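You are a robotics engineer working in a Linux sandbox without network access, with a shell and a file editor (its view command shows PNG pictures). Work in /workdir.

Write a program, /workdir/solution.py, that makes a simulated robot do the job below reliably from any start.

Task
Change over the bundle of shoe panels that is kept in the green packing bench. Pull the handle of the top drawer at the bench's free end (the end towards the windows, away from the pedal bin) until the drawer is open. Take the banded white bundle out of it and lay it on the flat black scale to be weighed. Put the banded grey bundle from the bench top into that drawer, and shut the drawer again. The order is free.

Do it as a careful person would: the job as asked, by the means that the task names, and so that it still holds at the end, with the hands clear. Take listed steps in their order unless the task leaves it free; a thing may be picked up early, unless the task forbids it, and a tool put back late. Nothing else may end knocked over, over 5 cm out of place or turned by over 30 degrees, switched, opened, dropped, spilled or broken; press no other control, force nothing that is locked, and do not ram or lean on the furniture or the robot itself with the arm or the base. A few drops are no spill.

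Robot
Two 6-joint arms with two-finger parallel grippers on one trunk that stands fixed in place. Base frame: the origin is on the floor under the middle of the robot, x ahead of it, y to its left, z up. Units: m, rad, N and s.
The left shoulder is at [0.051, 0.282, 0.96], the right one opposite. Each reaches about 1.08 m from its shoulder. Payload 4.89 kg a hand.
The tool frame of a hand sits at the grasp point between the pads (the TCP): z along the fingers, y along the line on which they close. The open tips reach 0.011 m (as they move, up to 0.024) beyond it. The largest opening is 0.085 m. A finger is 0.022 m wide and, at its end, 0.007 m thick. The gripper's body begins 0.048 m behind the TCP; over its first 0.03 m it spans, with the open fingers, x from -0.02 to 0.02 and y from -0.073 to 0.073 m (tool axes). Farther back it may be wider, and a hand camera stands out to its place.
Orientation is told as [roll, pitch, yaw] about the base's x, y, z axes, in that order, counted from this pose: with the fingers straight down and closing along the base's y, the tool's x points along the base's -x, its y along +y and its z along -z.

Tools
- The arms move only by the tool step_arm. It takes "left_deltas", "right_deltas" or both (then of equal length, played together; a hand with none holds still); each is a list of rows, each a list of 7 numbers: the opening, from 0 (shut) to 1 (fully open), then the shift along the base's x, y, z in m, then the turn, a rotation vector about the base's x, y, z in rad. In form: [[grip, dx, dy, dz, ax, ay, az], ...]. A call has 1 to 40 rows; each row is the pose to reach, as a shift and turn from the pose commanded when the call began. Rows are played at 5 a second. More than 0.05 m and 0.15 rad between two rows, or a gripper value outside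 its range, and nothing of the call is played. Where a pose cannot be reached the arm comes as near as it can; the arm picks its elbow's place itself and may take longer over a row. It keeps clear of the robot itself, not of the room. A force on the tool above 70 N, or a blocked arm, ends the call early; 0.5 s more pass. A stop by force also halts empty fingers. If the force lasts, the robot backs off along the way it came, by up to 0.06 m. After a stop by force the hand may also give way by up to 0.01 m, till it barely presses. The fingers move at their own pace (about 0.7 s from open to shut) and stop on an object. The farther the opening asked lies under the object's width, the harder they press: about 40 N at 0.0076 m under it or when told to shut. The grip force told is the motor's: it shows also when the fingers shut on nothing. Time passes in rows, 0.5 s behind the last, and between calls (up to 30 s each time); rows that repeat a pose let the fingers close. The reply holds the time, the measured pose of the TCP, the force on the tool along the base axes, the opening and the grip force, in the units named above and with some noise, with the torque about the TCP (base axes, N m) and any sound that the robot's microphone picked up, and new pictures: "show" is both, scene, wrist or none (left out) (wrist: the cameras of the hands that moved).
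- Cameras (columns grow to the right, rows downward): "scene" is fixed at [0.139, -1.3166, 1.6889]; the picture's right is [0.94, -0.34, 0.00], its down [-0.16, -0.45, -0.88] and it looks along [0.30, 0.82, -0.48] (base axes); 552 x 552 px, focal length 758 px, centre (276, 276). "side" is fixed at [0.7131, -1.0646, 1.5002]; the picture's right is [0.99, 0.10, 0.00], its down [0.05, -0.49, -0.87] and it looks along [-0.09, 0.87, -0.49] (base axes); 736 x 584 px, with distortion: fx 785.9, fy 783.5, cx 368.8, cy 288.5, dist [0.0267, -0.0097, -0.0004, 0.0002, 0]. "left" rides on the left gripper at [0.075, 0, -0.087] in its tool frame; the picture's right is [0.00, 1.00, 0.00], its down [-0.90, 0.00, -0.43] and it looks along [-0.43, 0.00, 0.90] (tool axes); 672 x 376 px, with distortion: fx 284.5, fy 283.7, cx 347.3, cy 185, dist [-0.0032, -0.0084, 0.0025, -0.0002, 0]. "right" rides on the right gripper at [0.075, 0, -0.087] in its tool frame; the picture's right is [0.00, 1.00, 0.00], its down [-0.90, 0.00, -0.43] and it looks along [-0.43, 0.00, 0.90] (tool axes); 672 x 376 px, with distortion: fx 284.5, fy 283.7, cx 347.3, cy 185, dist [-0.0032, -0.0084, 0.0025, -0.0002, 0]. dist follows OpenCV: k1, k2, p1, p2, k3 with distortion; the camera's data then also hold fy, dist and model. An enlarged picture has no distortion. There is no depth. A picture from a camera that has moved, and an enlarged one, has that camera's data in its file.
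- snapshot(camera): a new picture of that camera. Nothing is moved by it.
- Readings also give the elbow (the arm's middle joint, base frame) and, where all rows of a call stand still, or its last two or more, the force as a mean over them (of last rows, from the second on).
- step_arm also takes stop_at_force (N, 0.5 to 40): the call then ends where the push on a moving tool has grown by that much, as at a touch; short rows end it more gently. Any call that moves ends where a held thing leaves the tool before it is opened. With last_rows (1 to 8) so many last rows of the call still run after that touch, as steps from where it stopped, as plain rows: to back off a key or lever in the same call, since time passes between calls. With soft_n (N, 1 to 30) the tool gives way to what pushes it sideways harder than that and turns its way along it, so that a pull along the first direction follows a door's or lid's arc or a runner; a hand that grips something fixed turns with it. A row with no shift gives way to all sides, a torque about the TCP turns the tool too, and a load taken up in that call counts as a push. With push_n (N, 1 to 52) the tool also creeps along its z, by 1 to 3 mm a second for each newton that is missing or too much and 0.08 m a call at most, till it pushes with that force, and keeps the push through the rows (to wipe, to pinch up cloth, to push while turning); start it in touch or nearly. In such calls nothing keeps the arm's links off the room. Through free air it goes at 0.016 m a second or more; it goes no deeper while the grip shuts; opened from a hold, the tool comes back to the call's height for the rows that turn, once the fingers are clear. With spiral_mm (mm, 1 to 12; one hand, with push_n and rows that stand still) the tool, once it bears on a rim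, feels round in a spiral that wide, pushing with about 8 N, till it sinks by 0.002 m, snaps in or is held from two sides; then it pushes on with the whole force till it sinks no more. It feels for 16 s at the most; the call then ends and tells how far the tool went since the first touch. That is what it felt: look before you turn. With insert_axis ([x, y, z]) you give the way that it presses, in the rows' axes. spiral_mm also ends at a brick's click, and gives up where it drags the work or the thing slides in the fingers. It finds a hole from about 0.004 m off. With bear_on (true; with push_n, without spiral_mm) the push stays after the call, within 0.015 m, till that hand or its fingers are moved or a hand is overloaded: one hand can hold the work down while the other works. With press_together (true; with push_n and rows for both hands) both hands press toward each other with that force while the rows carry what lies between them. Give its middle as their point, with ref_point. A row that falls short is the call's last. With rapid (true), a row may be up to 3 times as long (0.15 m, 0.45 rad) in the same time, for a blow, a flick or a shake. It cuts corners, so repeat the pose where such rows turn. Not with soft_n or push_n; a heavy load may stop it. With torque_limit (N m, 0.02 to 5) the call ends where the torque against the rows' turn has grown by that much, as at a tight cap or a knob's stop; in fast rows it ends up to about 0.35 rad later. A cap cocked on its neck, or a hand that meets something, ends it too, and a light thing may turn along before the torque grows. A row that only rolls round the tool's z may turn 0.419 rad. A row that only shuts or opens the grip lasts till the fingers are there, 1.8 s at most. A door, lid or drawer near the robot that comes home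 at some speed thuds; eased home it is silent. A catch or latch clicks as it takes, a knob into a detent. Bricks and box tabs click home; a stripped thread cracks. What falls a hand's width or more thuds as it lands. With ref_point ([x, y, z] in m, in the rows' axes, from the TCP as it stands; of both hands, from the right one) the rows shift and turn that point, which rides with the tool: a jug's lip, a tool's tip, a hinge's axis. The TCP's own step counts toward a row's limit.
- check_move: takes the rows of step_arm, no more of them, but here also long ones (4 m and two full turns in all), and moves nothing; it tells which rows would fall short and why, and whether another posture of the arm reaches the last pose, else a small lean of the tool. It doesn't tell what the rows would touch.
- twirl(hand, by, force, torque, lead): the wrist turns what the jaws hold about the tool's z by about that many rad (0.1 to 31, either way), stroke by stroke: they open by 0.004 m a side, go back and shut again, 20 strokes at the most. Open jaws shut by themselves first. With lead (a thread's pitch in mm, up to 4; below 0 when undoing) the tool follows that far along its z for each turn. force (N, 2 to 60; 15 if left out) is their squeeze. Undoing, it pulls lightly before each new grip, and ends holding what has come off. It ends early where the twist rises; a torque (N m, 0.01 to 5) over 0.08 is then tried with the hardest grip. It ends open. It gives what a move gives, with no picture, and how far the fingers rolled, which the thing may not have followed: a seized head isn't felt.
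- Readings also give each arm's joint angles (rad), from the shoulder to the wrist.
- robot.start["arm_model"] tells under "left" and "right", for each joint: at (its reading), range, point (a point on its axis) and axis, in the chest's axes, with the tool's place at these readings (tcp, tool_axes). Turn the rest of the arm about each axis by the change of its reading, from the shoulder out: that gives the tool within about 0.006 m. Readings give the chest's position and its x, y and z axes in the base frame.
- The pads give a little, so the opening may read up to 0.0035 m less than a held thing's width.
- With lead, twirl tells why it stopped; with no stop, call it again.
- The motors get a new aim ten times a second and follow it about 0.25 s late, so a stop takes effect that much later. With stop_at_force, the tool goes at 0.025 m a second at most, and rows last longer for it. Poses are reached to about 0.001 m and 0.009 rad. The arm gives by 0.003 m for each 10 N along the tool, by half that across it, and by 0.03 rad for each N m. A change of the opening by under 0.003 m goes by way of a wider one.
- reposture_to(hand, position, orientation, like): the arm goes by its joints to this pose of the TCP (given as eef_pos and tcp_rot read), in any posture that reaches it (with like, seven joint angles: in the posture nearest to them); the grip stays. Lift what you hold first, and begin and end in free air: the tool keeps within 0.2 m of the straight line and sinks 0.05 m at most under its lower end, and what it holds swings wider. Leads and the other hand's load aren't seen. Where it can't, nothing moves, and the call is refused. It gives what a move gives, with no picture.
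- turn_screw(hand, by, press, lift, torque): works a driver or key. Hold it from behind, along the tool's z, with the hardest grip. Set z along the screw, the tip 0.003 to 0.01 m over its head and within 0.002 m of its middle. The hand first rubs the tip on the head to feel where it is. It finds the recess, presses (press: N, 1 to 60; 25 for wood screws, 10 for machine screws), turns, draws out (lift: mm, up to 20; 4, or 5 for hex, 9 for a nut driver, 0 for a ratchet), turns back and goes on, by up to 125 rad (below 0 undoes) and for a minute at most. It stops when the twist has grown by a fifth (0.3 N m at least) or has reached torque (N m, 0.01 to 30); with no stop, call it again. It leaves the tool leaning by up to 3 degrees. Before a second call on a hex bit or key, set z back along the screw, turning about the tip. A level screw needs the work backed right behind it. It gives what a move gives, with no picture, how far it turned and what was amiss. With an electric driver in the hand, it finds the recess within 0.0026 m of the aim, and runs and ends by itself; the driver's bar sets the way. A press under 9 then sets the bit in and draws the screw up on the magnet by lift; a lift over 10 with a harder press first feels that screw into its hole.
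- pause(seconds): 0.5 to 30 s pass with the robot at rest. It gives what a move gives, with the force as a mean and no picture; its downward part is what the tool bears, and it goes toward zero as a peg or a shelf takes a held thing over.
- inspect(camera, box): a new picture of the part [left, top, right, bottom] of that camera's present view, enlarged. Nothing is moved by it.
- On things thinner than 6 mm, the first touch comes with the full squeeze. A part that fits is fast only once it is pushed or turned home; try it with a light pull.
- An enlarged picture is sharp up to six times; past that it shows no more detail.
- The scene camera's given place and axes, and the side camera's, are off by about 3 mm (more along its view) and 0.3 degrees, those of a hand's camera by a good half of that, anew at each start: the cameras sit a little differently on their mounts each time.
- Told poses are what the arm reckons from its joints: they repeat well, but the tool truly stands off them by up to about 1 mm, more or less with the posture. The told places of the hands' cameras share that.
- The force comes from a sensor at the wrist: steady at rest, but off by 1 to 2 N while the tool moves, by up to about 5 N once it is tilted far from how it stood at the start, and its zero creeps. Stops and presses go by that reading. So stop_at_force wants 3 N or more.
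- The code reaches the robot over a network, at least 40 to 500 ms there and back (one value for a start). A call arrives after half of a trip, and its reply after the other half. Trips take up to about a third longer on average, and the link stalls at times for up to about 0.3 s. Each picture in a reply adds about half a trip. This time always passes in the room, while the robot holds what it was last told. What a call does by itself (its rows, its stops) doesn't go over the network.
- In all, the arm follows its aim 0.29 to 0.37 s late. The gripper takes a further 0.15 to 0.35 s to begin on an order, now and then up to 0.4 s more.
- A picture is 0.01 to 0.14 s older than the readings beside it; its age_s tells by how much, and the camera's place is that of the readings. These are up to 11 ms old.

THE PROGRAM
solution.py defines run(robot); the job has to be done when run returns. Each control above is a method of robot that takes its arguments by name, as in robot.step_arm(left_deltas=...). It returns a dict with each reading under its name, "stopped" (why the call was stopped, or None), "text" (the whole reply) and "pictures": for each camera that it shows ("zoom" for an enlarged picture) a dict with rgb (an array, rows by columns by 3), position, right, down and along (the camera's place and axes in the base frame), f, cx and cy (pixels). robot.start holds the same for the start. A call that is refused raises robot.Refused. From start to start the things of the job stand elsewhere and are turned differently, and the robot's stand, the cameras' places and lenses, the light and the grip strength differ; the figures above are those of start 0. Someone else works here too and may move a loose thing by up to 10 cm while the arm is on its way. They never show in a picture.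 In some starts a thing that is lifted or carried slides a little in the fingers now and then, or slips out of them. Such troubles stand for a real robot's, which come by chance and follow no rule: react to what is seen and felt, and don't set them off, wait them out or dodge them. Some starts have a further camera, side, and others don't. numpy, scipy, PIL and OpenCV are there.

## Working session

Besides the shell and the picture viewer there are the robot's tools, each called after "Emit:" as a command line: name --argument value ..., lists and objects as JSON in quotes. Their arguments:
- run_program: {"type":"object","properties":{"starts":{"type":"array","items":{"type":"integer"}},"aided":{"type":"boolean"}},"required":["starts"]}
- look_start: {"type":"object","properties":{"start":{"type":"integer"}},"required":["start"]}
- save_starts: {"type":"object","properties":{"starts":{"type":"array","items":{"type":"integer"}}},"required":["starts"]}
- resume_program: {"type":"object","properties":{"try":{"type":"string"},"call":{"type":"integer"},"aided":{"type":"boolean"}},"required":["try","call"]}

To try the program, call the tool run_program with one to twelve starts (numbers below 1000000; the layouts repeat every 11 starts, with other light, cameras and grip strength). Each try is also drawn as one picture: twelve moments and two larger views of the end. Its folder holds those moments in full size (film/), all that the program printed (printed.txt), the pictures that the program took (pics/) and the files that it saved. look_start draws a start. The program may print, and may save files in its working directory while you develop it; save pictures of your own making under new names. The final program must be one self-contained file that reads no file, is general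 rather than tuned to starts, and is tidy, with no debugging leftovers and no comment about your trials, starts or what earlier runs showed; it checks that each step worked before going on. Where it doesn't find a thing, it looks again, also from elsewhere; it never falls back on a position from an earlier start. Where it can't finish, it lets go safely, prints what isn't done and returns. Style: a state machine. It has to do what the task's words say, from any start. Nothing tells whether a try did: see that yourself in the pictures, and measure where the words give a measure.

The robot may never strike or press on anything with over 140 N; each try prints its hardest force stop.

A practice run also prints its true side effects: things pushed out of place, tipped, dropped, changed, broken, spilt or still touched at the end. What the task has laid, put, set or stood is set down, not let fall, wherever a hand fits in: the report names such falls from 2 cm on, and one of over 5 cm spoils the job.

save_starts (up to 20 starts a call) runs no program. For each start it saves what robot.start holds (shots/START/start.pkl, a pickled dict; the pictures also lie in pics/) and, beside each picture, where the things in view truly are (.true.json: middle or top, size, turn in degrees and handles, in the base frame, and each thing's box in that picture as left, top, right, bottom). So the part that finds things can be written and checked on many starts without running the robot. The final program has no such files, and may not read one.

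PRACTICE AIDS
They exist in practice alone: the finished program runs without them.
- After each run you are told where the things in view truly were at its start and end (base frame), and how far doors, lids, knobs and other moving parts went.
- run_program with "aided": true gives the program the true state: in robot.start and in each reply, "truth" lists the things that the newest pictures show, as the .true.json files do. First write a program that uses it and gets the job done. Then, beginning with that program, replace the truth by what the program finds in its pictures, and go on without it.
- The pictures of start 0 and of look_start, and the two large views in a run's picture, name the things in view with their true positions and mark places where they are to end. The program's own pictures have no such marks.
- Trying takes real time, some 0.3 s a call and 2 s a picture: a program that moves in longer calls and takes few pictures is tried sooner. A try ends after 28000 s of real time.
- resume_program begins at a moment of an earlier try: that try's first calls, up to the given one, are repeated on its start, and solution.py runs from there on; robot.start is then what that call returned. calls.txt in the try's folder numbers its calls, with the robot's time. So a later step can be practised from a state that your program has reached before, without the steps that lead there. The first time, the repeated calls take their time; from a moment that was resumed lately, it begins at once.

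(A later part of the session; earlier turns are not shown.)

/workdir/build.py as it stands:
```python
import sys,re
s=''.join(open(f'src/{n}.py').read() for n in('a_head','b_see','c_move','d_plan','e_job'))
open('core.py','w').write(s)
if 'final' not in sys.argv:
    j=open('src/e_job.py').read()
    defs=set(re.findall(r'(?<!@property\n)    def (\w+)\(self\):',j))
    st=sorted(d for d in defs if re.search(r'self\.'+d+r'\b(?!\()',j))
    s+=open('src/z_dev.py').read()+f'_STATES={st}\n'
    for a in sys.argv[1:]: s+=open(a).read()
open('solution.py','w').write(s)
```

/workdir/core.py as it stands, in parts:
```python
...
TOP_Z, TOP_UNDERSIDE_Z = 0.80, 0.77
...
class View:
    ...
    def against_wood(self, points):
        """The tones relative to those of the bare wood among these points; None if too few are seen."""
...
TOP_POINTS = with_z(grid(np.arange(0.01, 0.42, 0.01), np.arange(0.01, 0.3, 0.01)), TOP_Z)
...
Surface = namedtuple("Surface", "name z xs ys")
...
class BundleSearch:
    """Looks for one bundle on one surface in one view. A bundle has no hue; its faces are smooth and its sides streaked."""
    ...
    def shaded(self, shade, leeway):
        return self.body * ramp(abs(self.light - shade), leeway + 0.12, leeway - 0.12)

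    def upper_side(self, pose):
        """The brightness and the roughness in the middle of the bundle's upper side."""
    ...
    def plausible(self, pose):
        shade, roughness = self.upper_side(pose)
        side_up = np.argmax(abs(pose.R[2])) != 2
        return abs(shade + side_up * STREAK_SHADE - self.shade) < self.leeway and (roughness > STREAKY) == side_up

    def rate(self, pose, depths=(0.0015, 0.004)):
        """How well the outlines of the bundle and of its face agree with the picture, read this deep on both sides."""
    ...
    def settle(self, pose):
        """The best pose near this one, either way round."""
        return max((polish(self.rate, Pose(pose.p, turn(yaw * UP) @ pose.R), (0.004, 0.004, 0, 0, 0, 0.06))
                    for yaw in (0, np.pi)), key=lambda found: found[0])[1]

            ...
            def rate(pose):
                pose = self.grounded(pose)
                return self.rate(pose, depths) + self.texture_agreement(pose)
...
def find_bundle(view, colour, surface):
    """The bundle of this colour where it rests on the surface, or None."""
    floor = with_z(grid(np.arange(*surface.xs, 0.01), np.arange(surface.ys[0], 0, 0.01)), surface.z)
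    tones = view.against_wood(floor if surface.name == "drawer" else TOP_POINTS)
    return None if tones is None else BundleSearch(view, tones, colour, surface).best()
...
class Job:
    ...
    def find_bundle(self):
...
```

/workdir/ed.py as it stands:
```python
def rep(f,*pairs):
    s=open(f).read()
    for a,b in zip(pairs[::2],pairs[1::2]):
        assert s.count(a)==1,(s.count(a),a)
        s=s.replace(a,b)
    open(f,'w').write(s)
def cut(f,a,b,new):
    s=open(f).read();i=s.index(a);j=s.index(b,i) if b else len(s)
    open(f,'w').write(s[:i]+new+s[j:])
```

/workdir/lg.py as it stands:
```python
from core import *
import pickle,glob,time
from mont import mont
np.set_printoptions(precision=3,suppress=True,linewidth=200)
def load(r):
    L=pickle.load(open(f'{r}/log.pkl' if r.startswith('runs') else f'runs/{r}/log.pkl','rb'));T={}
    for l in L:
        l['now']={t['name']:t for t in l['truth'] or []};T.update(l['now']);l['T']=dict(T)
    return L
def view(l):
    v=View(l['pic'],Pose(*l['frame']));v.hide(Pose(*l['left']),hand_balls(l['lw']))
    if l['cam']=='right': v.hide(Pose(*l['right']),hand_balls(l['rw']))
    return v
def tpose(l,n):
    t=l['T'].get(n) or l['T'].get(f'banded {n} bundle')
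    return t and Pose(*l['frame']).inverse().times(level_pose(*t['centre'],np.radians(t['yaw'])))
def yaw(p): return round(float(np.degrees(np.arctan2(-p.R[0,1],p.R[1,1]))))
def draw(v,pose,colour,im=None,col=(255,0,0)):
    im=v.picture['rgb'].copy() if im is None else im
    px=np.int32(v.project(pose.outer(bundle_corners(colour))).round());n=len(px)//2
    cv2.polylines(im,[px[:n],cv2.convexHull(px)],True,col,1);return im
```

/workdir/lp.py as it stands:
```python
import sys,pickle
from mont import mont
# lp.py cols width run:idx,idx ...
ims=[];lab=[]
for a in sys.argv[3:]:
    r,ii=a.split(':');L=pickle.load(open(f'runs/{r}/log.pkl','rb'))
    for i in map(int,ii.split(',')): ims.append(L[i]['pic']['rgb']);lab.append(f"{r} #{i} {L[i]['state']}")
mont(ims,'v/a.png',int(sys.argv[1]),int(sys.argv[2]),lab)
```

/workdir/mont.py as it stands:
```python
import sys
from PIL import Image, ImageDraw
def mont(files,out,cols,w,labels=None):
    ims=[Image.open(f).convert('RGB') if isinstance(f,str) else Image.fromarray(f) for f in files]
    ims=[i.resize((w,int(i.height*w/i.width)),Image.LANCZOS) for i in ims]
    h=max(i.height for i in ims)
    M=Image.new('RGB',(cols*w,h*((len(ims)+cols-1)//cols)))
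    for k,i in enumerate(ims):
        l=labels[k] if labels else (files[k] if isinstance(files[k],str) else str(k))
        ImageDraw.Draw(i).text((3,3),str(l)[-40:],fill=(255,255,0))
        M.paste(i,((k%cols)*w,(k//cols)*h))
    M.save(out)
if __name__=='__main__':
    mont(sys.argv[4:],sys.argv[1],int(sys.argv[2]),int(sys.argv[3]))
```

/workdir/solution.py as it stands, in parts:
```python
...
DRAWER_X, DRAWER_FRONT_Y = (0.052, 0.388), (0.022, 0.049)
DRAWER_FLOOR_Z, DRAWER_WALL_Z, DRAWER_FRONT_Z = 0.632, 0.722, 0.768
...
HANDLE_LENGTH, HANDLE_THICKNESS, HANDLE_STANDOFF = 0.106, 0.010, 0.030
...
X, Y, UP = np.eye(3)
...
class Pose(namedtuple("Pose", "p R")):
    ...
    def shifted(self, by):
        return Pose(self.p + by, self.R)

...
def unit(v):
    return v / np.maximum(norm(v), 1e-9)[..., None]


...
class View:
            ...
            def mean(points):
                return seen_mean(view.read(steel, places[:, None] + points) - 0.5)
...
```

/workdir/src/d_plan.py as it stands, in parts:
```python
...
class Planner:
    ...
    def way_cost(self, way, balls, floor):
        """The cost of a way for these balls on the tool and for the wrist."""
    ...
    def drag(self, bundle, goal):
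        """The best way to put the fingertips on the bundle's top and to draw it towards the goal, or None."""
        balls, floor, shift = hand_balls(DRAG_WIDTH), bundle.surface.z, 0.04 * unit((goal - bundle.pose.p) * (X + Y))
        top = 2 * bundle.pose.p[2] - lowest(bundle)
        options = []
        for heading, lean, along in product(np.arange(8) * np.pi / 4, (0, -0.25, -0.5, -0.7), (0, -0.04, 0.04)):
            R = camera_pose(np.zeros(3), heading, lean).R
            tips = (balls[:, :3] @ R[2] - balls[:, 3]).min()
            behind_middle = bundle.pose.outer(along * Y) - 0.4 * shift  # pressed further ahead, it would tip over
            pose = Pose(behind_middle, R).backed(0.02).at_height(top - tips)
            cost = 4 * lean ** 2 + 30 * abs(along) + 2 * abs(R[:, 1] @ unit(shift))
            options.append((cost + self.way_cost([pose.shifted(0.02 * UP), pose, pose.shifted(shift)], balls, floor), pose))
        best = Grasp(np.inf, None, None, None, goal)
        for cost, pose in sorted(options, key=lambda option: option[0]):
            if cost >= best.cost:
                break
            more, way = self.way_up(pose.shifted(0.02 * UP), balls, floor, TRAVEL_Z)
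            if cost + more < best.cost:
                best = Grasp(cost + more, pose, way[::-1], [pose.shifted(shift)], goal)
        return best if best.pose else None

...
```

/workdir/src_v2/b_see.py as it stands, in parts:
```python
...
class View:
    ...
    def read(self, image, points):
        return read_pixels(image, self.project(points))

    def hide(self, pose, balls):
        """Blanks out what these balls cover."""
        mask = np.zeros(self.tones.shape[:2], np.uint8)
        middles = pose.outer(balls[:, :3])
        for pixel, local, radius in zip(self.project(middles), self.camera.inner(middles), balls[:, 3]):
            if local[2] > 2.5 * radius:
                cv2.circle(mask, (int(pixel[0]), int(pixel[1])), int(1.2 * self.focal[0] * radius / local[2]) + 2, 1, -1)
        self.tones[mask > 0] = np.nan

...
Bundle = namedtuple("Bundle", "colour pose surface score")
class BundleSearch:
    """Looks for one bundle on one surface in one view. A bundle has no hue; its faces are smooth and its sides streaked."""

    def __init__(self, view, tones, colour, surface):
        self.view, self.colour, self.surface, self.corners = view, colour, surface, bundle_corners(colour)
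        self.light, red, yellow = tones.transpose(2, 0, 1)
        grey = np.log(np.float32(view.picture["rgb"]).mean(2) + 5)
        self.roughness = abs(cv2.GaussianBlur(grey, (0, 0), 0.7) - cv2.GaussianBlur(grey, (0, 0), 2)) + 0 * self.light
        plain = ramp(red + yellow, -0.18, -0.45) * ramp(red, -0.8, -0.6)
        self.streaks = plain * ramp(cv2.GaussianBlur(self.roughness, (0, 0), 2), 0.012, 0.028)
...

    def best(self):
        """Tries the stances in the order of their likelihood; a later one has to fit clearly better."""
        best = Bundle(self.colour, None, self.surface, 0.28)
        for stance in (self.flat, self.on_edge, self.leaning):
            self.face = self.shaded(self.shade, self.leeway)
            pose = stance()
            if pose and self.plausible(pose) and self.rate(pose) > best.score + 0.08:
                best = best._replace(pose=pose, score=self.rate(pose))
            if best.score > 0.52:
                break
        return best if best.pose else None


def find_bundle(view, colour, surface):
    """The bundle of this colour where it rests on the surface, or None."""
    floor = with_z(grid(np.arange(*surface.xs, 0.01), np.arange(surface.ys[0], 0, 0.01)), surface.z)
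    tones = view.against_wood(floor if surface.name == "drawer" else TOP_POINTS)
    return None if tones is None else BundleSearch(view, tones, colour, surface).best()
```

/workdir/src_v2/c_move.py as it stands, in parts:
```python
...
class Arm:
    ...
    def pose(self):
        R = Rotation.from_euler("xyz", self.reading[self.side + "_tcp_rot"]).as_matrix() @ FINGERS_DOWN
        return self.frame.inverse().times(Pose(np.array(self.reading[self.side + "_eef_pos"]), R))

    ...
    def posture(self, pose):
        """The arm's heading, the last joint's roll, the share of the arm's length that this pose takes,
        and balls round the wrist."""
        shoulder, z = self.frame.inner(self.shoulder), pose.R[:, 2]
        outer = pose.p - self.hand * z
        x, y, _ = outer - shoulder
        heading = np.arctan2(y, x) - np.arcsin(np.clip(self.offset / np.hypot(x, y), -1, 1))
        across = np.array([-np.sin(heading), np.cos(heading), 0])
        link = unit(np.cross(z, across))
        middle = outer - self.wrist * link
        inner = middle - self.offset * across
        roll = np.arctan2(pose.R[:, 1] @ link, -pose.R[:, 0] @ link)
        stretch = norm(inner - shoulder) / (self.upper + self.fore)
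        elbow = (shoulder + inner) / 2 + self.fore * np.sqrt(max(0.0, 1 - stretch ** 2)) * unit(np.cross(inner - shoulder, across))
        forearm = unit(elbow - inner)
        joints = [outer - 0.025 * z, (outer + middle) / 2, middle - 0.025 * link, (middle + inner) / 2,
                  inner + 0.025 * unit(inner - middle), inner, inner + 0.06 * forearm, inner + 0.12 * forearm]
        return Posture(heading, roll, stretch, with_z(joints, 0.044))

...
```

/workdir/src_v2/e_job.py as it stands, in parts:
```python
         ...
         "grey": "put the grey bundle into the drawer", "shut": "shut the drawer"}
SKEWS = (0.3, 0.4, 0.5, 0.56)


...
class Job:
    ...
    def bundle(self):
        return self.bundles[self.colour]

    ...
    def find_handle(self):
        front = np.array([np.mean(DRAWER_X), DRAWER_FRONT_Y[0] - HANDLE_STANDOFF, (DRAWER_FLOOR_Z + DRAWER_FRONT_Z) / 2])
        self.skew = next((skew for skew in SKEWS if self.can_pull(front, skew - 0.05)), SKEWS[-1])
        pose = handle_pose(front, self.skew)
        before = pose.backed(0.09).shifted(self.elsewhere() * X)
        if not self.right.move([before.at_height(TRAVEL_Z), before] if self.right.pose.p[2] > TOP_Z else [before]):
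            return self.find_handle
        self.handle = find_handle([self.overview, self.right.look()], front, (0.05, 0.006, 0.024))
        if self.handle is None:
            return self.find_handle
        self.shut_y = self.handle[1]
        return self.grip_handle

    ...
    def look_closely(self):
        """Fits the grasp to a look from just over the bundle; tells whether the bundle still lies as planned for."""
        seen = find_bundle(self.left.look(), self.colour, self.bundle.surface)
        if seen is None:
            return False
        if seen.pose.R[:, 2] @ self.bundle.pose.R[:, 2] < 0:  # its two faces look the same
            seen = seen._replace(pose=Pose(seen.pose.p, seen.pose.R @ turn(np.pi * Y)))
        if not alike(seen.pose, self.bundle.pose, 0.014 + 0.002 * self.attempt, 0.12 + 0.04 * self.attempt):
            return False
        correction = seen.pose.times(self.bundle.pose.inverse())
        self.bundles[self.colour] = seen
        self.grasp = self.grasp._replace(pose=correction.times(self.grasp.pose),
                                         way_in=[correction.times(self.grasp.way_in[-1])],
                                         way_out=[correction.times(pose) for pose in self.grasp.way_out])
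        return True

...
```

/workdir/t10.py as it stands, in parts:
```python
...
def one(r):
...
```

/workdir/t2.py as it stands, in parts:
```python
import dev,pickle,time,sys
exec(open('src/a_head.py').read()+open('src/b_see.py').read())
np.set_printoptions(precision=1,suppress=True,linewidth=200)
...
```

Emit:
run_program --starts '[118,113,117]' --aided true

```text
start 118: the program ran to its end; ended at 393 s after 145 calls; force stops 0; side effects: white bundle was dropped, not set down; banded white bundle was let fall 18 cm into its place; picture: runs/012_start118/film.png
truly, at the start (base frame, m): left top drawer middle [0.831, 0.208, 0.664], slid to 0.0 (shut 0.0, open 0.33); kitchen scale pan top [0.883, 0.147, 0.818], turned -45.0 degrees; banded grey bundle middle [0.758, 0.31, 0.829], turned 45.0 degrees; yellow tray middle [0.926, 0.474, 0.835], turned 45.0 degrees; kitchen scale middle [0.87, 0.134, 0.809], turned -45.0 degrees; kitchen scale tare button middle [0.848, 0.034, 0.819], slid to -0.0 (shut 0.0, open 0.002)
truly, at the end (base frame, m): left top drawer middle [0.598, -0.025, 0.664], slid to 0.3299 (shut 0.0, open 0.33); banded white bundle middle [0.668, -0.006, 0.702], turned -51.0 degrees; kitchen scale pan top [0.883, 0.147, 0.818], turned -45.0 degrees; banded grey bundle middle [0.758, 0.31, 0.829], turned 45.0 degrees; band drawer top [0.644, 0.021, 0.632], turned 45.0 degrees; kitchen scale tare button middle [0.848, 0.034, 0.819], slid to -0.0 (shut 0.0, open 0.002); kitchen scale middle [0.87, 0.134, 0.809], turned -45.0 degrees; open plastic bag middle [1.032, -0.005, 0.824]
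truly, parts that move: left top drawer slides from 0 (shut) to 330 (open) mm: 0 at the start, 0 to 329.9 on the way, 329.9 at the end; kitchen scale tare button slides from 0 (shut) to 2 (open) mm: -0 at the start, -0 to -0 on the way, -0 at the end; left cupboard door turns from 0 (shut) to 105 (open) degrees: 0 at the start, 0 to 0 on the way, 0 at the end
28 carry_bundle step_arm l t=65.4 p=[0.22, -0.14, 0.92] F=[2.0, 0.8, -2.6] w=0.0851 thud 
drop white 0 [ 0.22 -0.14  0.92]
Not done: lay the white bundle on the scale; put the grey bundle into the drawer; shut the drawer (the step 'find bundle' kept failing).
70 states {'grip_handle': 1, 'find_bundle': 12, 'reach_bundle': 10, 'grip_bundle': 1, 'lift_bundle': 1, 'carry_bundle': 1, 'drag_bundle': 2}

start 113: the program ran to its end; ended at 356 s after 127 calls; force stops 0; side effects: grey bundle was dropped, not set down; banded white bundle was let fall 2 cm into its place; banded grey bundle was let fall 11 cm into its place; picture: runs/012_start113/film.png
truly, at the start (base frame, m): left top drawer middle [0.866, 0.173, 0.664], slid to 0.0 (shut 0.0, open 0.33); kitchen scale pan top [0.918, 0.112, 0.818], turned -45.0 degrees; banded grey bundle middle [0.691, 0.157, 0.829], turned -110.0 degrees; kitchen scale middle [0.905, 0.099, 0.809], turned -45.0 degrees; yellow tray middle [0.962, 0.438, 0.835], turned 45.0 degrees; kitchen scale tare button middle [0.883, -0.001, 0.819], slid to -0.0 (shut 0.0, open 0.002)
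truly, at the end (base frame, m): left top drawer middle [0.866, 0.173, 0.664], slid to 0.0 (shut 0.0, open 0.33); banded white bundle middle [0.927, 0.111, 0.842], turned -83.0 degrees; kitchen scale pan top [0.918, 0.112, 0.818], turned -45.0 degrees; banded grey bundle middle [0.869, 0.171, 0.661], turned -124.0 degrees; kitchen scale tare button middle [0.883, -0.001, 0.819], slid to -0.0 (shut 0.0, open 0.002); kitchen scale middle [0.905, 0.099, 0.809], turned -45.0 degrees; open plastic bag middle [1.068, -0.04, 0.824]; left cupboard door middle [0.757, 0.063, 0.341], turned to 0.0 degrees (shut 0.0, open 105.0); rubber band middle [1.088, 0.141, 0.801]
truly, parts that move: left top drawer slides from 0 (shut) to 330 (open) mm: 0 at the start, 0 to 328.7 on the way, 0 at the end; kitchen scale tare button slides from 0 (shut) to 2 (open) mm: -0 at the start, -0 to -0 on the way, -0 at the end; left cupboard door turns from 0 (shut) to 105 (open) degrees: 0 at the start, 0 to 0 on the way, 0 at the end; middle top drawer slides from 0 (shut) to 330 (open) mm: 0 at the start, 0 to 0 on the way, 0 at the end
drop white 2 [0.22 0.03 0.93]
92 carry_bundle step_arm l t=268.4 p=[0.215, -0.141, 0.804] F=[-0.1, -0.2, 0.3] w=0.0851 thud 
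drop grey 1 [ 0.21 -0.14  0.8 ]
Done: the white bundle is on the scale, the grey one is in the drawer, and the drawer is shut.
69 states {'grip_handle': 2, 'find_bundle': 10, 'reach_bundle': 8, 'grip_bundle': 4, 'lift_bundle': 4, 'carry_bundle': 4}

start 117: the program ran to its end; ended at 228 s after 93 calls; force stops 0; side effects: grey bundle was dropped, not set down; banded grey bundle was let fall 14 cm into its place; picture: runs/012_start117/film.png
truly, at the start (base frame, m): left top drawer middle [0.866, 0.173, 0.664], slid to 0.0 (shut 0.0, open 0.33); kitchen scale pan top [0.918, 0.112, 0.818], turned -45.0 degrees; banded grey bundle middle [0.696, 0.211, 0.829], turned -94.0 degrees; kitchen scale tare button middle [0.883, -0.001, 0.819], slid to -0.0 (shut 0.0, open 0.002)
truly, at the end (base frame, m): left top drawer middle [0.866, 0.173, 0.664], slid to 0.0 (shut 0.0, open 0.33); banded white bundle middle [0.918, 0.11, 0.842], turned 84.0 degrees; kitchen scale pan top [0.918, 0.112, 0.818], turned -45.0 degrees; banded grey bundle middle [0.868, 0.172, 0.661], turned -123.0 degrees; kitchen scale tare button middle [0.883, -0.001, 0.819], slid to -0.0 (shut 0.0, open 0.002); kitchen scale middle [0.905, 0.099, 0.809], turned -45.0 degrees; open plastic bag middle [1.068, -0.04, 0.824]; left cupboard door middle [0.757, 0.063, 0.341], turned to 0.0 degrees (shut 0.0, open 105.0); rubber band middle [1.088, 0.141, 0.801]
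truly, parts that move: left top drawer slides from 0 (shut) to 330 (open) mm: 0 at the start, 0 to 328 on the way, 0 at the end; kitchen scale tare button slides from 0 (shut) to 2 (open) mm: -0 at the start, -0 to -0 on the way, -0 at the end; left cupboard door turns from 0 (shut) to 105 (open) degrees: 0 at the start, 0 to 0 on the way, 0 at the end; middle top drawer slides from 0 (shut) to 330 (open) mm: 0 at the start, 0 to 0 on the way, 0 at the end
27 carry_bundle step_arm l t=67.8 p=[0.22, -0.14, 0.92] F=[2.2, -2.1, 1.0] w=0.0853 thud 
drop white 0 [ 0.22 -0.14  0.92]
58 carry_bundle step_arm l t=144.9 p=[0.215, -0.141, 0.804] F=[-0.3, 0.7, 0.5] w=0.0853 thud 
drop grey 2 [ 0.21 -0.14  0.8 ]
Done: the white bundle is on the scale, the grey one is in the drawer, and the drawer is shut.
49 states {'grip_handle': 2, 'find_bundle': 6, 'reach_bundle': 4, 'grip_bundle': 4, 'lift_bundle': 4, 'carry_bundle': 4}
```

```bash
cd /workdir && grep -E "snapshot|est " runs/012_start118/log.txt | cut -c1-170 | sed -n 7,32p; echo; grep -E "snapshot|est " runs/012_start113/log.txt | cut -c1-170 | sed -n 3,36p; python3 lp.py 2 672 012_start118:4,5,6,7
```

```text
34 find_bundle snapshot left #4 | white [0.254, -0.081, 0.702] y-7.0 t90
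   est white drawer [0.26, -0.062, 0.694] y149 t99 s=0.49
38 reach_bundle snapshot left #5
   est white drawer [0.26, -0.062, 0.694] y149 t99 s=0.49 cost=10.2 z=[ 0.12  0.17 -0.98] x=[0.49 0.85 0.2 ] at=[-0.016  0.012 -0.   ]
44 find_bundle snapshot left #6
   est white drawer [0.258, -0.067, 0.7] y-25 t79 s=0.58
48 reach_bundle snapshot left #7
   est white drawer [0.258, -0.067, 0.7] y-25 t79 s=0.58 cost=13.1 z=[ 0.09  0.03 -1.  ] x=[0.36 0.93 0.06] at=[-0.016 -0.02   0.   ]
54 find_bundle snapshot left #8
   est white drawer [0.258, -0.062, 0.697] y161 t95 s=0.58
58 reach_bundle snapshot left #9
   est white drawer [0.258, -0.062, 0.697] y161 t95 s=0.58 cost=11.3 z=[ 0.11  0.06 -0.99] x=[0.25 0.97 0.09] at=[-0.016  0.012 -0.   ]
64 find_bundle snapshot left #10
   est white drawer [0.253, -0.081, 0.703] y59 t90 s=0.85
67 reach_bundle snapshot left #11
   est white drawer [0.253, -0.081, 0.703] y59 t90 s=0.85 cost=5.3 z=[ 0.87  0.19 -0.45] x=[-0.44 -0.08 -0.89] at=[-0.016 -0.006  0.   ]
72 find_bundle snapshot left #12
   est white drawer [0.257, -0.062, 0.697] y164 t93 s=0.57
76 reach_bundle snapshot left #13
   est white drawer [0.257, -0.062, 0.697] y164 t93 s=0.57 cost=12.3 z=[ 0.07  0.06 -1.  ] x=[0.23 0.97 0.08] at=[-0.016  0.012 -0.   ]
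82 find_bundle snapshot left #14
   est white drawer [0.26, -0.068, 0.7] y-29 t76 s=0.57
86 reach_bundle snapshot left #15
   est white drawer [0.26, -0.068, 0.7] y-29 t76 s=0.57 cost=11.4 z=[ 0.16  0.03 -0.99] x=[0.37 0.92 0.09] at=[-0.016 -0.006 -0.   ]
92 find_bundle snapshot left #16
   est white drawer [0.26, -0.068, 0.7] y-31 t74 s=0.55

18 find_bundle snapshot left #2 | white [0.159, -0.079, 0.656] y4.0 t0
   est white drawer [0.159, -0.08, 0.656] y5 t0 s=0.76
22 reach_bundle snapshot left #3
   est white drawer [0.16, -0.08, 0.656] y5 t0 s=0.72 cost=2.0 z=[-0.05  0.56 -0.83] x=[-0.08  0.82  0.56] at=[-0.    -0.006  0.004]
35 find_bundle snapshot left #4 | white [0.218, 0.045, 0.84] y7.0 t18
   est white top [0.217, 0.042, 0.845] y9 t18 s=0.81
38 reach_bundle snapshot left #5
   est white top [0.217, 0.042, 0.845] y9 t18 s=0.81 cost=4.5 z=[ 0.12  0.41 -0.9 ] x=[ 0.17 -0.9  -0.39] at=[ 0.    -0.035 -0.   ]
43 find_bundle snapshot left #6
   est white top [0.218, 0.042, 0.846] y9 t19 s=0.84
46 reach_bundle snapshot left #7
   est white top [0.218, 0.042, 0.846] y9 t19 s=0.84 cost=4.1 z=[ 0.13  0.42 -0.9 ] x=[ 0.18 -0.9  -0.39] at=[ 0.    -0.035  0.   ]
51 find_bundle snapshot left #8
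   est white scale [0.216, 0.042, 0.842] y3 t0 s=0.59
54 reach_bundle snapshot left #9
   est white scale [0.216, 0.042, 0.842] y3 t0 s=0.59 cost=6.3 z=[ 0.27  0.31 -0.91] x=[ 0.14 -0.95 -0.28] at=[ 0.    -0.035  0.008]
59 find_bundle snapshot left #10
   est white top [0.218, 0.042, 0.845] y9 t162 s=0.80
62 reach_bundle snapshot left #11
   est white top [0.218, 0.042, 0.845] y9 t162 s=0.80 cost=4.7 z=[ 0.12  0.41 -0.91] x=[ 0.17 -0.91 -0.39] at=[ 0.    -0.035  0.   ]
67 find_bundle snapshot left #12
   est white top [0.218, 0.042, 0.845] y9 t18 s=0.85
70 reach_bundle snapshot left #13
   est white top [0.218, 0.036, 0.824] y8 t0 s=0.47 cost=4.5 z=[-0.02  0.15 -0.99] x=[ 0.14 -0.98 -0.15] at=[ 0.    -0.035  0.   ]
74 carry_bundle snapshot right #14 | white [0.223, 0.059, 0.885] y6.0 t17
76 carry_bundle snapshot right #15 | white [0.303, 0.182, 0.888] y-39.0 t17
82 find_bundle snapshot left #16 | white [0.304, 0.185, 0.842] y-38.0 t0
   est white scale [0.306, 0.183, 0.842] y-38 t0 s=0.63
84 find_bundle snapshot left #17
   est grey top [0.105, 0.05, 0.829] y-64 t0 s=0.76
87 reach_bundle snapshot left #18
   est grey top [0.104, 0.05, 0.829] y-63 t0 s=0.68 cost=0.0 z=[ 0.  0. -1.] x=[-0.89 -0.46  0.  ] at=[-0.    -0.006  0.   ]
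99 find_bundle snapshot left #19 | grey [0.224, -0.139, 0.661] y-79.0 t0
   est grey drawer [0.226, -0.137, 0.661] y-77 t0 s=0.74
```

View /workdir/v/a.png

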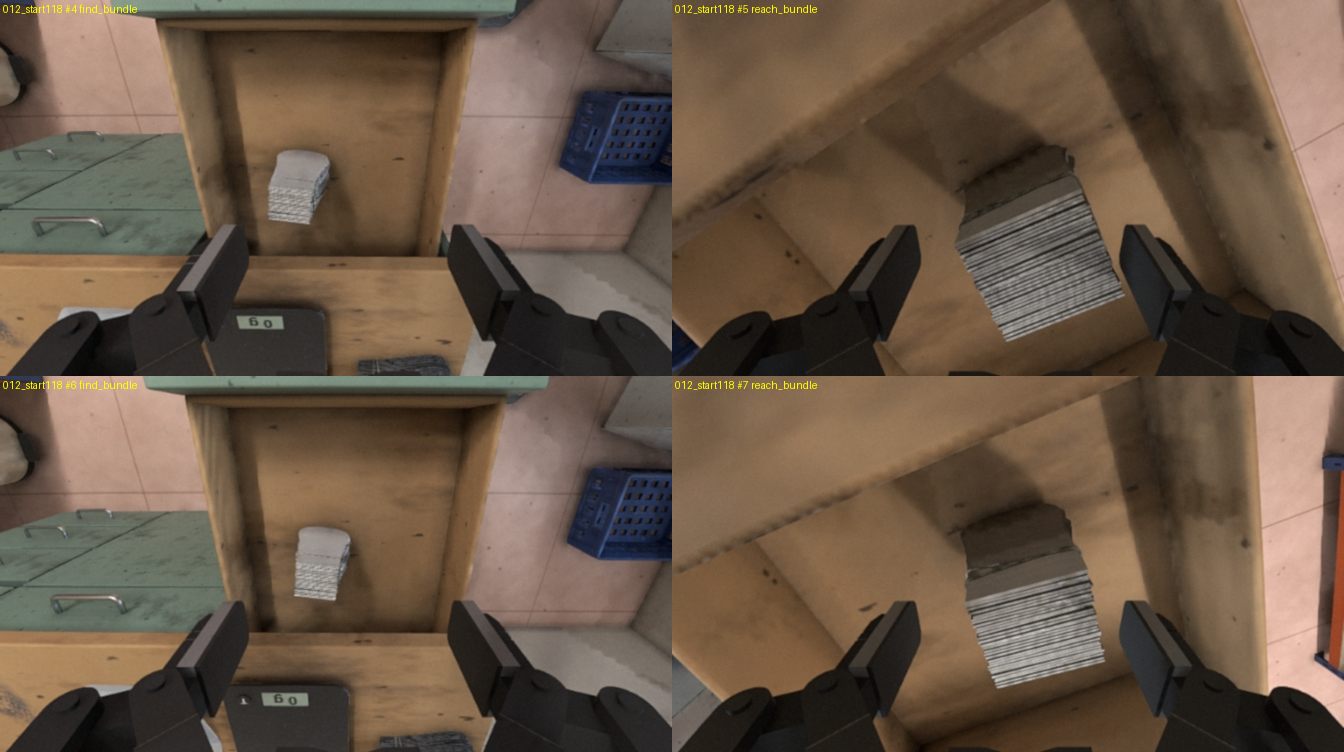

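```bash
cd /workdir && cat > t13.py <<'E'
from lg import *
L=load('012_start113');S=Surface('top',TOP_Z,(0,.5),(0,.33));ims=[]
for i in (5,7,11,13):
    b0=find_bundle(view(L[i-1]),'white',S)
    v=view(L[i]);v.tones[int(v.centre[1] + 0.55 * v.focal[1]):] = np.nan
    s=BundleSearch(v,v.against_wood(TOP_POINTS),'white',S);im=None
    for n,f,c in (('flat',s.flat,(255,0,0)),('edge',s.on_edge,(0,0,255)),('lean',s.leaning,(255,255,0)),('exp',lambda:s.settle(b0.pose),(0,255,0))):
        s.face=s.shaded(s.shade,s.leeway);p=f()
        if p: print(i,n,p.p,yaw(p),round(np.degrees(np.arccos(abs(p.R[2,2])))),s.upper_side(p),s.plausible(p),round(s.rate(p),2));im=draw(v,p,'white',im,c)
    ims.append(im)
mont(ims,'v/a.png',2,672,['']*4)
E
python3 t13.py
```

```text
5 flat [0.218 0.035 0.824] 8 0 [0.659 0.003] True 0.46
5 edge [0.281 0.067 0.834] -176 90 [-0.297  0.015] False 0.09
5 lean [0.214 0.042 0.86 ] 13 33 [0.714 0.003] True 0.55
5 exp [0.219 0.037 0.845] 10 18 [0.693 0.002] True 0.64
7 flat [0.218 0.035 0.824] 7 0 [0.679 0.003] True 0.43
7 edge [0.482 0.215 0.834] -79 90 [0.657 0.019] False 0.15
7 lean [0.213 0.041 0.859] 12 32 [0.734 0.003] True 0.52
7 exp [0.218 0.037 0.846] 10 19 [0.722 0.002] True 0.61
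11 flat [0.218 0.036 0.824] 8 0 [0.665 0.004] True 0.43
11 edge [0.229 0.096 0.834] 12 90 [0.803 0.002] False 0.15
11 lean [0.213 0.042 0.86 ] 13 34 [0.725 0.003] True 0.53
11 exp [0.218 0.038 0.845] 10 18 [0.694 0.003] True 0.6
13 flat [0.218 0.036 0.824] 8 0 [0.676 0.003] True 0.47
13 edge [0.283 0.069 0.834] -178 90 [-0.275  0.022] False 0.09
13 lean [0.214 0.041 0.86 ] 13 32 [0.727 0.003] True 0.54
13 exp [0.219 0.037 0.845] 9 18 [0.702 0.003] True 0.64
```

View /workdir/v/a.png

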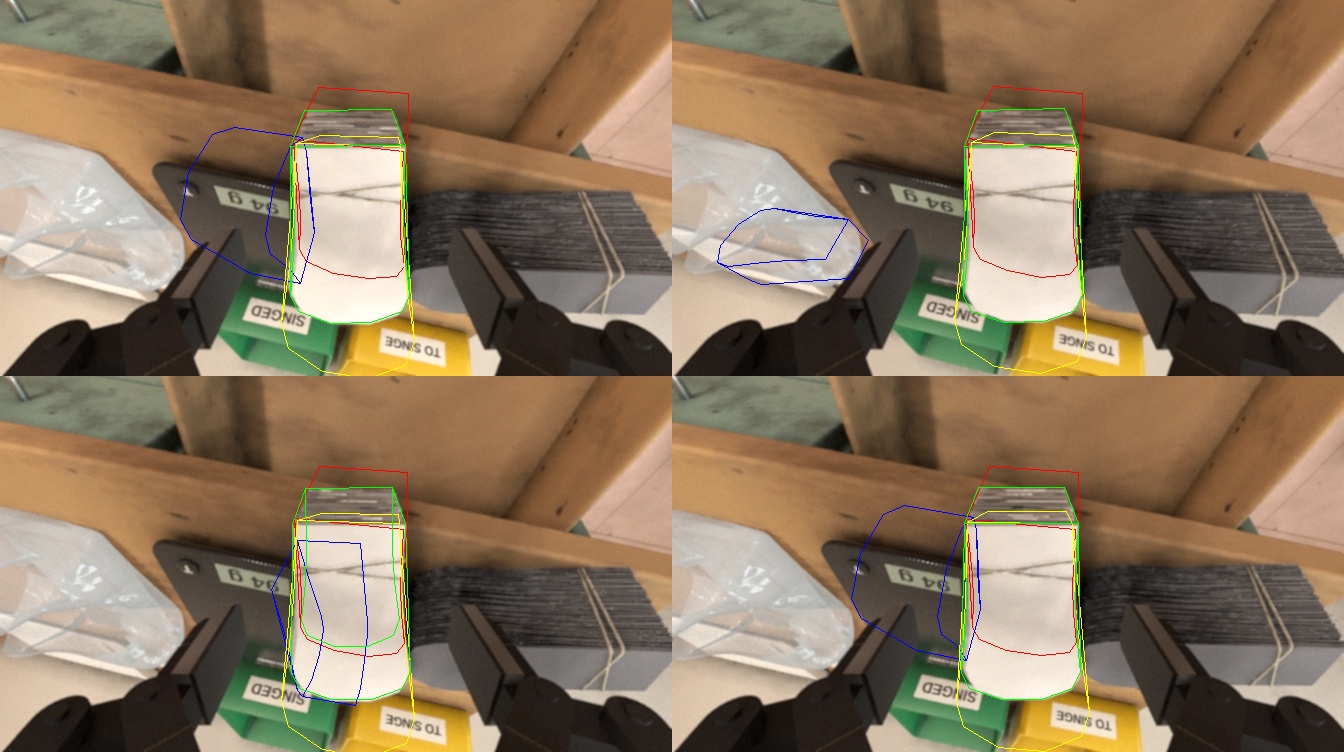

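```bash
cd /workdir && python3 - <<'E'
from ed import *
rep('src/b_see.py','''    def best(self):
        """Tries the stances in the order of their likelihood; a later one has to fit clearly better."""
        best = Bundle(self.colour, None, self.surface, 0.28)
        for stance in (self.flat, self.on_edge, self.leaning):
''','''    def best(self, expected):
        """Tries the stances in the order of their likelihood; a later one has to fit clearly better."""
        stances = [self.flat, self.on_edge, self.leaning]
        if expected and abs(expected.R[2, 2]) < 0.999:
            stances.insert(0, lambda: self.settle(expected))
        best = Bundle(self.colour, None, self.surface, 0.28)
        for stance in stances:
''','''def find_bundle(view, colour, surface):
    """The bundle of this colour where it rests on the surface, or None."""''','''def find_bundle(view, colour, surface, expected=None):
    """The bundle of this colour where it rests on the surface, or None. An expected pose helps with a tilted one."""''','''BundleSearch(view, tones, colour, surface).best()''','''BundleSearch(view, tones, colour, surface).best(expected)''',
'''    """Looks for one bundle on one surface in one view. A bundle has no hue; its faces are smooth and its sides streaked."""''','''    """Looks for one bundle on one surface in one view. A bundle has no hue, smooth faces and streaked sides."""''',
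'''                cv2.circle(mask, (int(pixel[0]), int(pixel[1])), int(1.2 * self.focal[0] * radius / local[2]) + 2, 1, -1)
''','''                size = int(1.2 * self.focal[0] * radius / local[2]) + 2
                cv2.circle(mask, (int(pixel[0]), int(pixel[1])), size, 1, -1)
''')
rep('src/e_job.py','''self.colour, self.bundle.surface)
        if seen is None:''','''self.colour, self.bundle.surface, self.bundle.pose)
        if seen is None:''','''SKEWS = (0.3, 0.4, 0.5, 0.56)
''','''SKEWS = (0.3, 0.4, 0.5, 0.56)  # how far the right wrist may swing aside to pass the trunk
''')
rep('src/c_move.py','''        elbow = (shoulder + inner) / 2 + self.fore * np.sqrt(max(0.0, 1 - stretch ** 2)) * unit(np.cross(inner - shoulder, across))
        forearm = unit(elbow - inner)
''','''        bend = self.fore * np.sqrt(max(0.0, 1 - stretch ** 2)) * unit(np.cross(inner - shoulder, across))
        forearm = unit((shoulder - inner) / 2 + bend)
''')
rep('src/d_plan.py','''            options.append((cost + self.way_cost([pose.shifted(0.02 * UP), pose, pose.shifted(shift)], balls, floor), pose))
''','''            cost += self.way_cost([pose.shifted(0.02 * UP), pose, pose.shifted(shift)], balls, floor)
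            options.append((cost, pose))
''')
E
python3 build.py final && awk 'length>120{print FILENAME": "FNR": "length}' solution.py; python3 -m pyflakes solution.py 2>&1 | head; python3 - <<'E'
import re,ast
s=open('solution.py').read();t=ast.parse(s);names=set()
for n in ast.walk(t):
    if isinstance(n,(ast.FunctionDef,ast.ClassDef)): names.add(n.name)
    if isinstance(n,ast.Name) and isinstance(n.ctx,ast.Store): names.add(n.id)
    if isinstance(n,ast.Attribute) and isinstance(n.ctx,ast.Store): names.add(n.attr)
print('used once:',[n for n in names if len(re.findall(r'\b'+n+r'\b',s))<2])
print(re.findall(r'.*(?:truth|open\(|pickle|trial|debug|print\().*',s))
E
time python3 t10.py 007 009 011 | tail -15
```

```text
solution.py: 1000: 121
python3.13: No module named pyflakes
used once: []
['        print("Done: the white bundle is on the scale, the grey one is in the drawer, and the drawer is shut.")', '        print("Not done: %s (%s)." % ("; ".join(STEPS[step] for step in job.to_do), reason))', '            print("The hands could not be cleared (%s)." % refusal)']
252 err pct [ 4.     5.999 12.025] score pct [0.593 0.64  0.794]
009_124:3 reach white e[1, -15, 0] tilt 0/0 dy1 s0.59
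009_124:5 reach white e[2, -15, 0] tilt 0/0 dy1 s0.59
011_133:12 check grey FALSE [0.243 0.114 0.852] 0.36 0.00
real	2m21.005s
user	4m14.368s
sys	0m2.261s
```

```bash
cd /workdir && python3 - <<'E'
from ed import *
rep('src/e_job.py','''        front = np.array([np.mean(DRAWER_X), DRAWER_FRONT_Y[0] - HANDLE_STANDOFF, (DRAWER_FLOOR_Z + DRAWER_FRONT_Z) / 2])
''','''        height = (DRAWER_FLOOR_Z + DRAWER_FRONT_Z) / 2
        front = np.array([np.mean(DRAWER_X), DRAWER_FRONT_Y[0] - HANDLE_STANDOFF, height])
''')
E
python3 build.py final && python3 -c "import solution" && tail -14 solution.py && md5sum solution.py
```

```text
            self.withdraw()


def run(robot):
    job = Job(robot)
    try:
        job.run()
        print("Done: the white bundle is on the scale, the grey one is in the drawer, and the drawer is shut.")
    except (GiveUp, robot.Refused) as reason:
        print("Not done: %s (%s)." % ("; ".join(STEPS[step] for step in job.to_do), reason))
        try:
            job.let_go()
        except robot.Refused as refusal:
            print("The hands could not be cleared (%s)." % refusal)
bf8186bbda12500dfeb36c5d6341cfbe  solution.py
```

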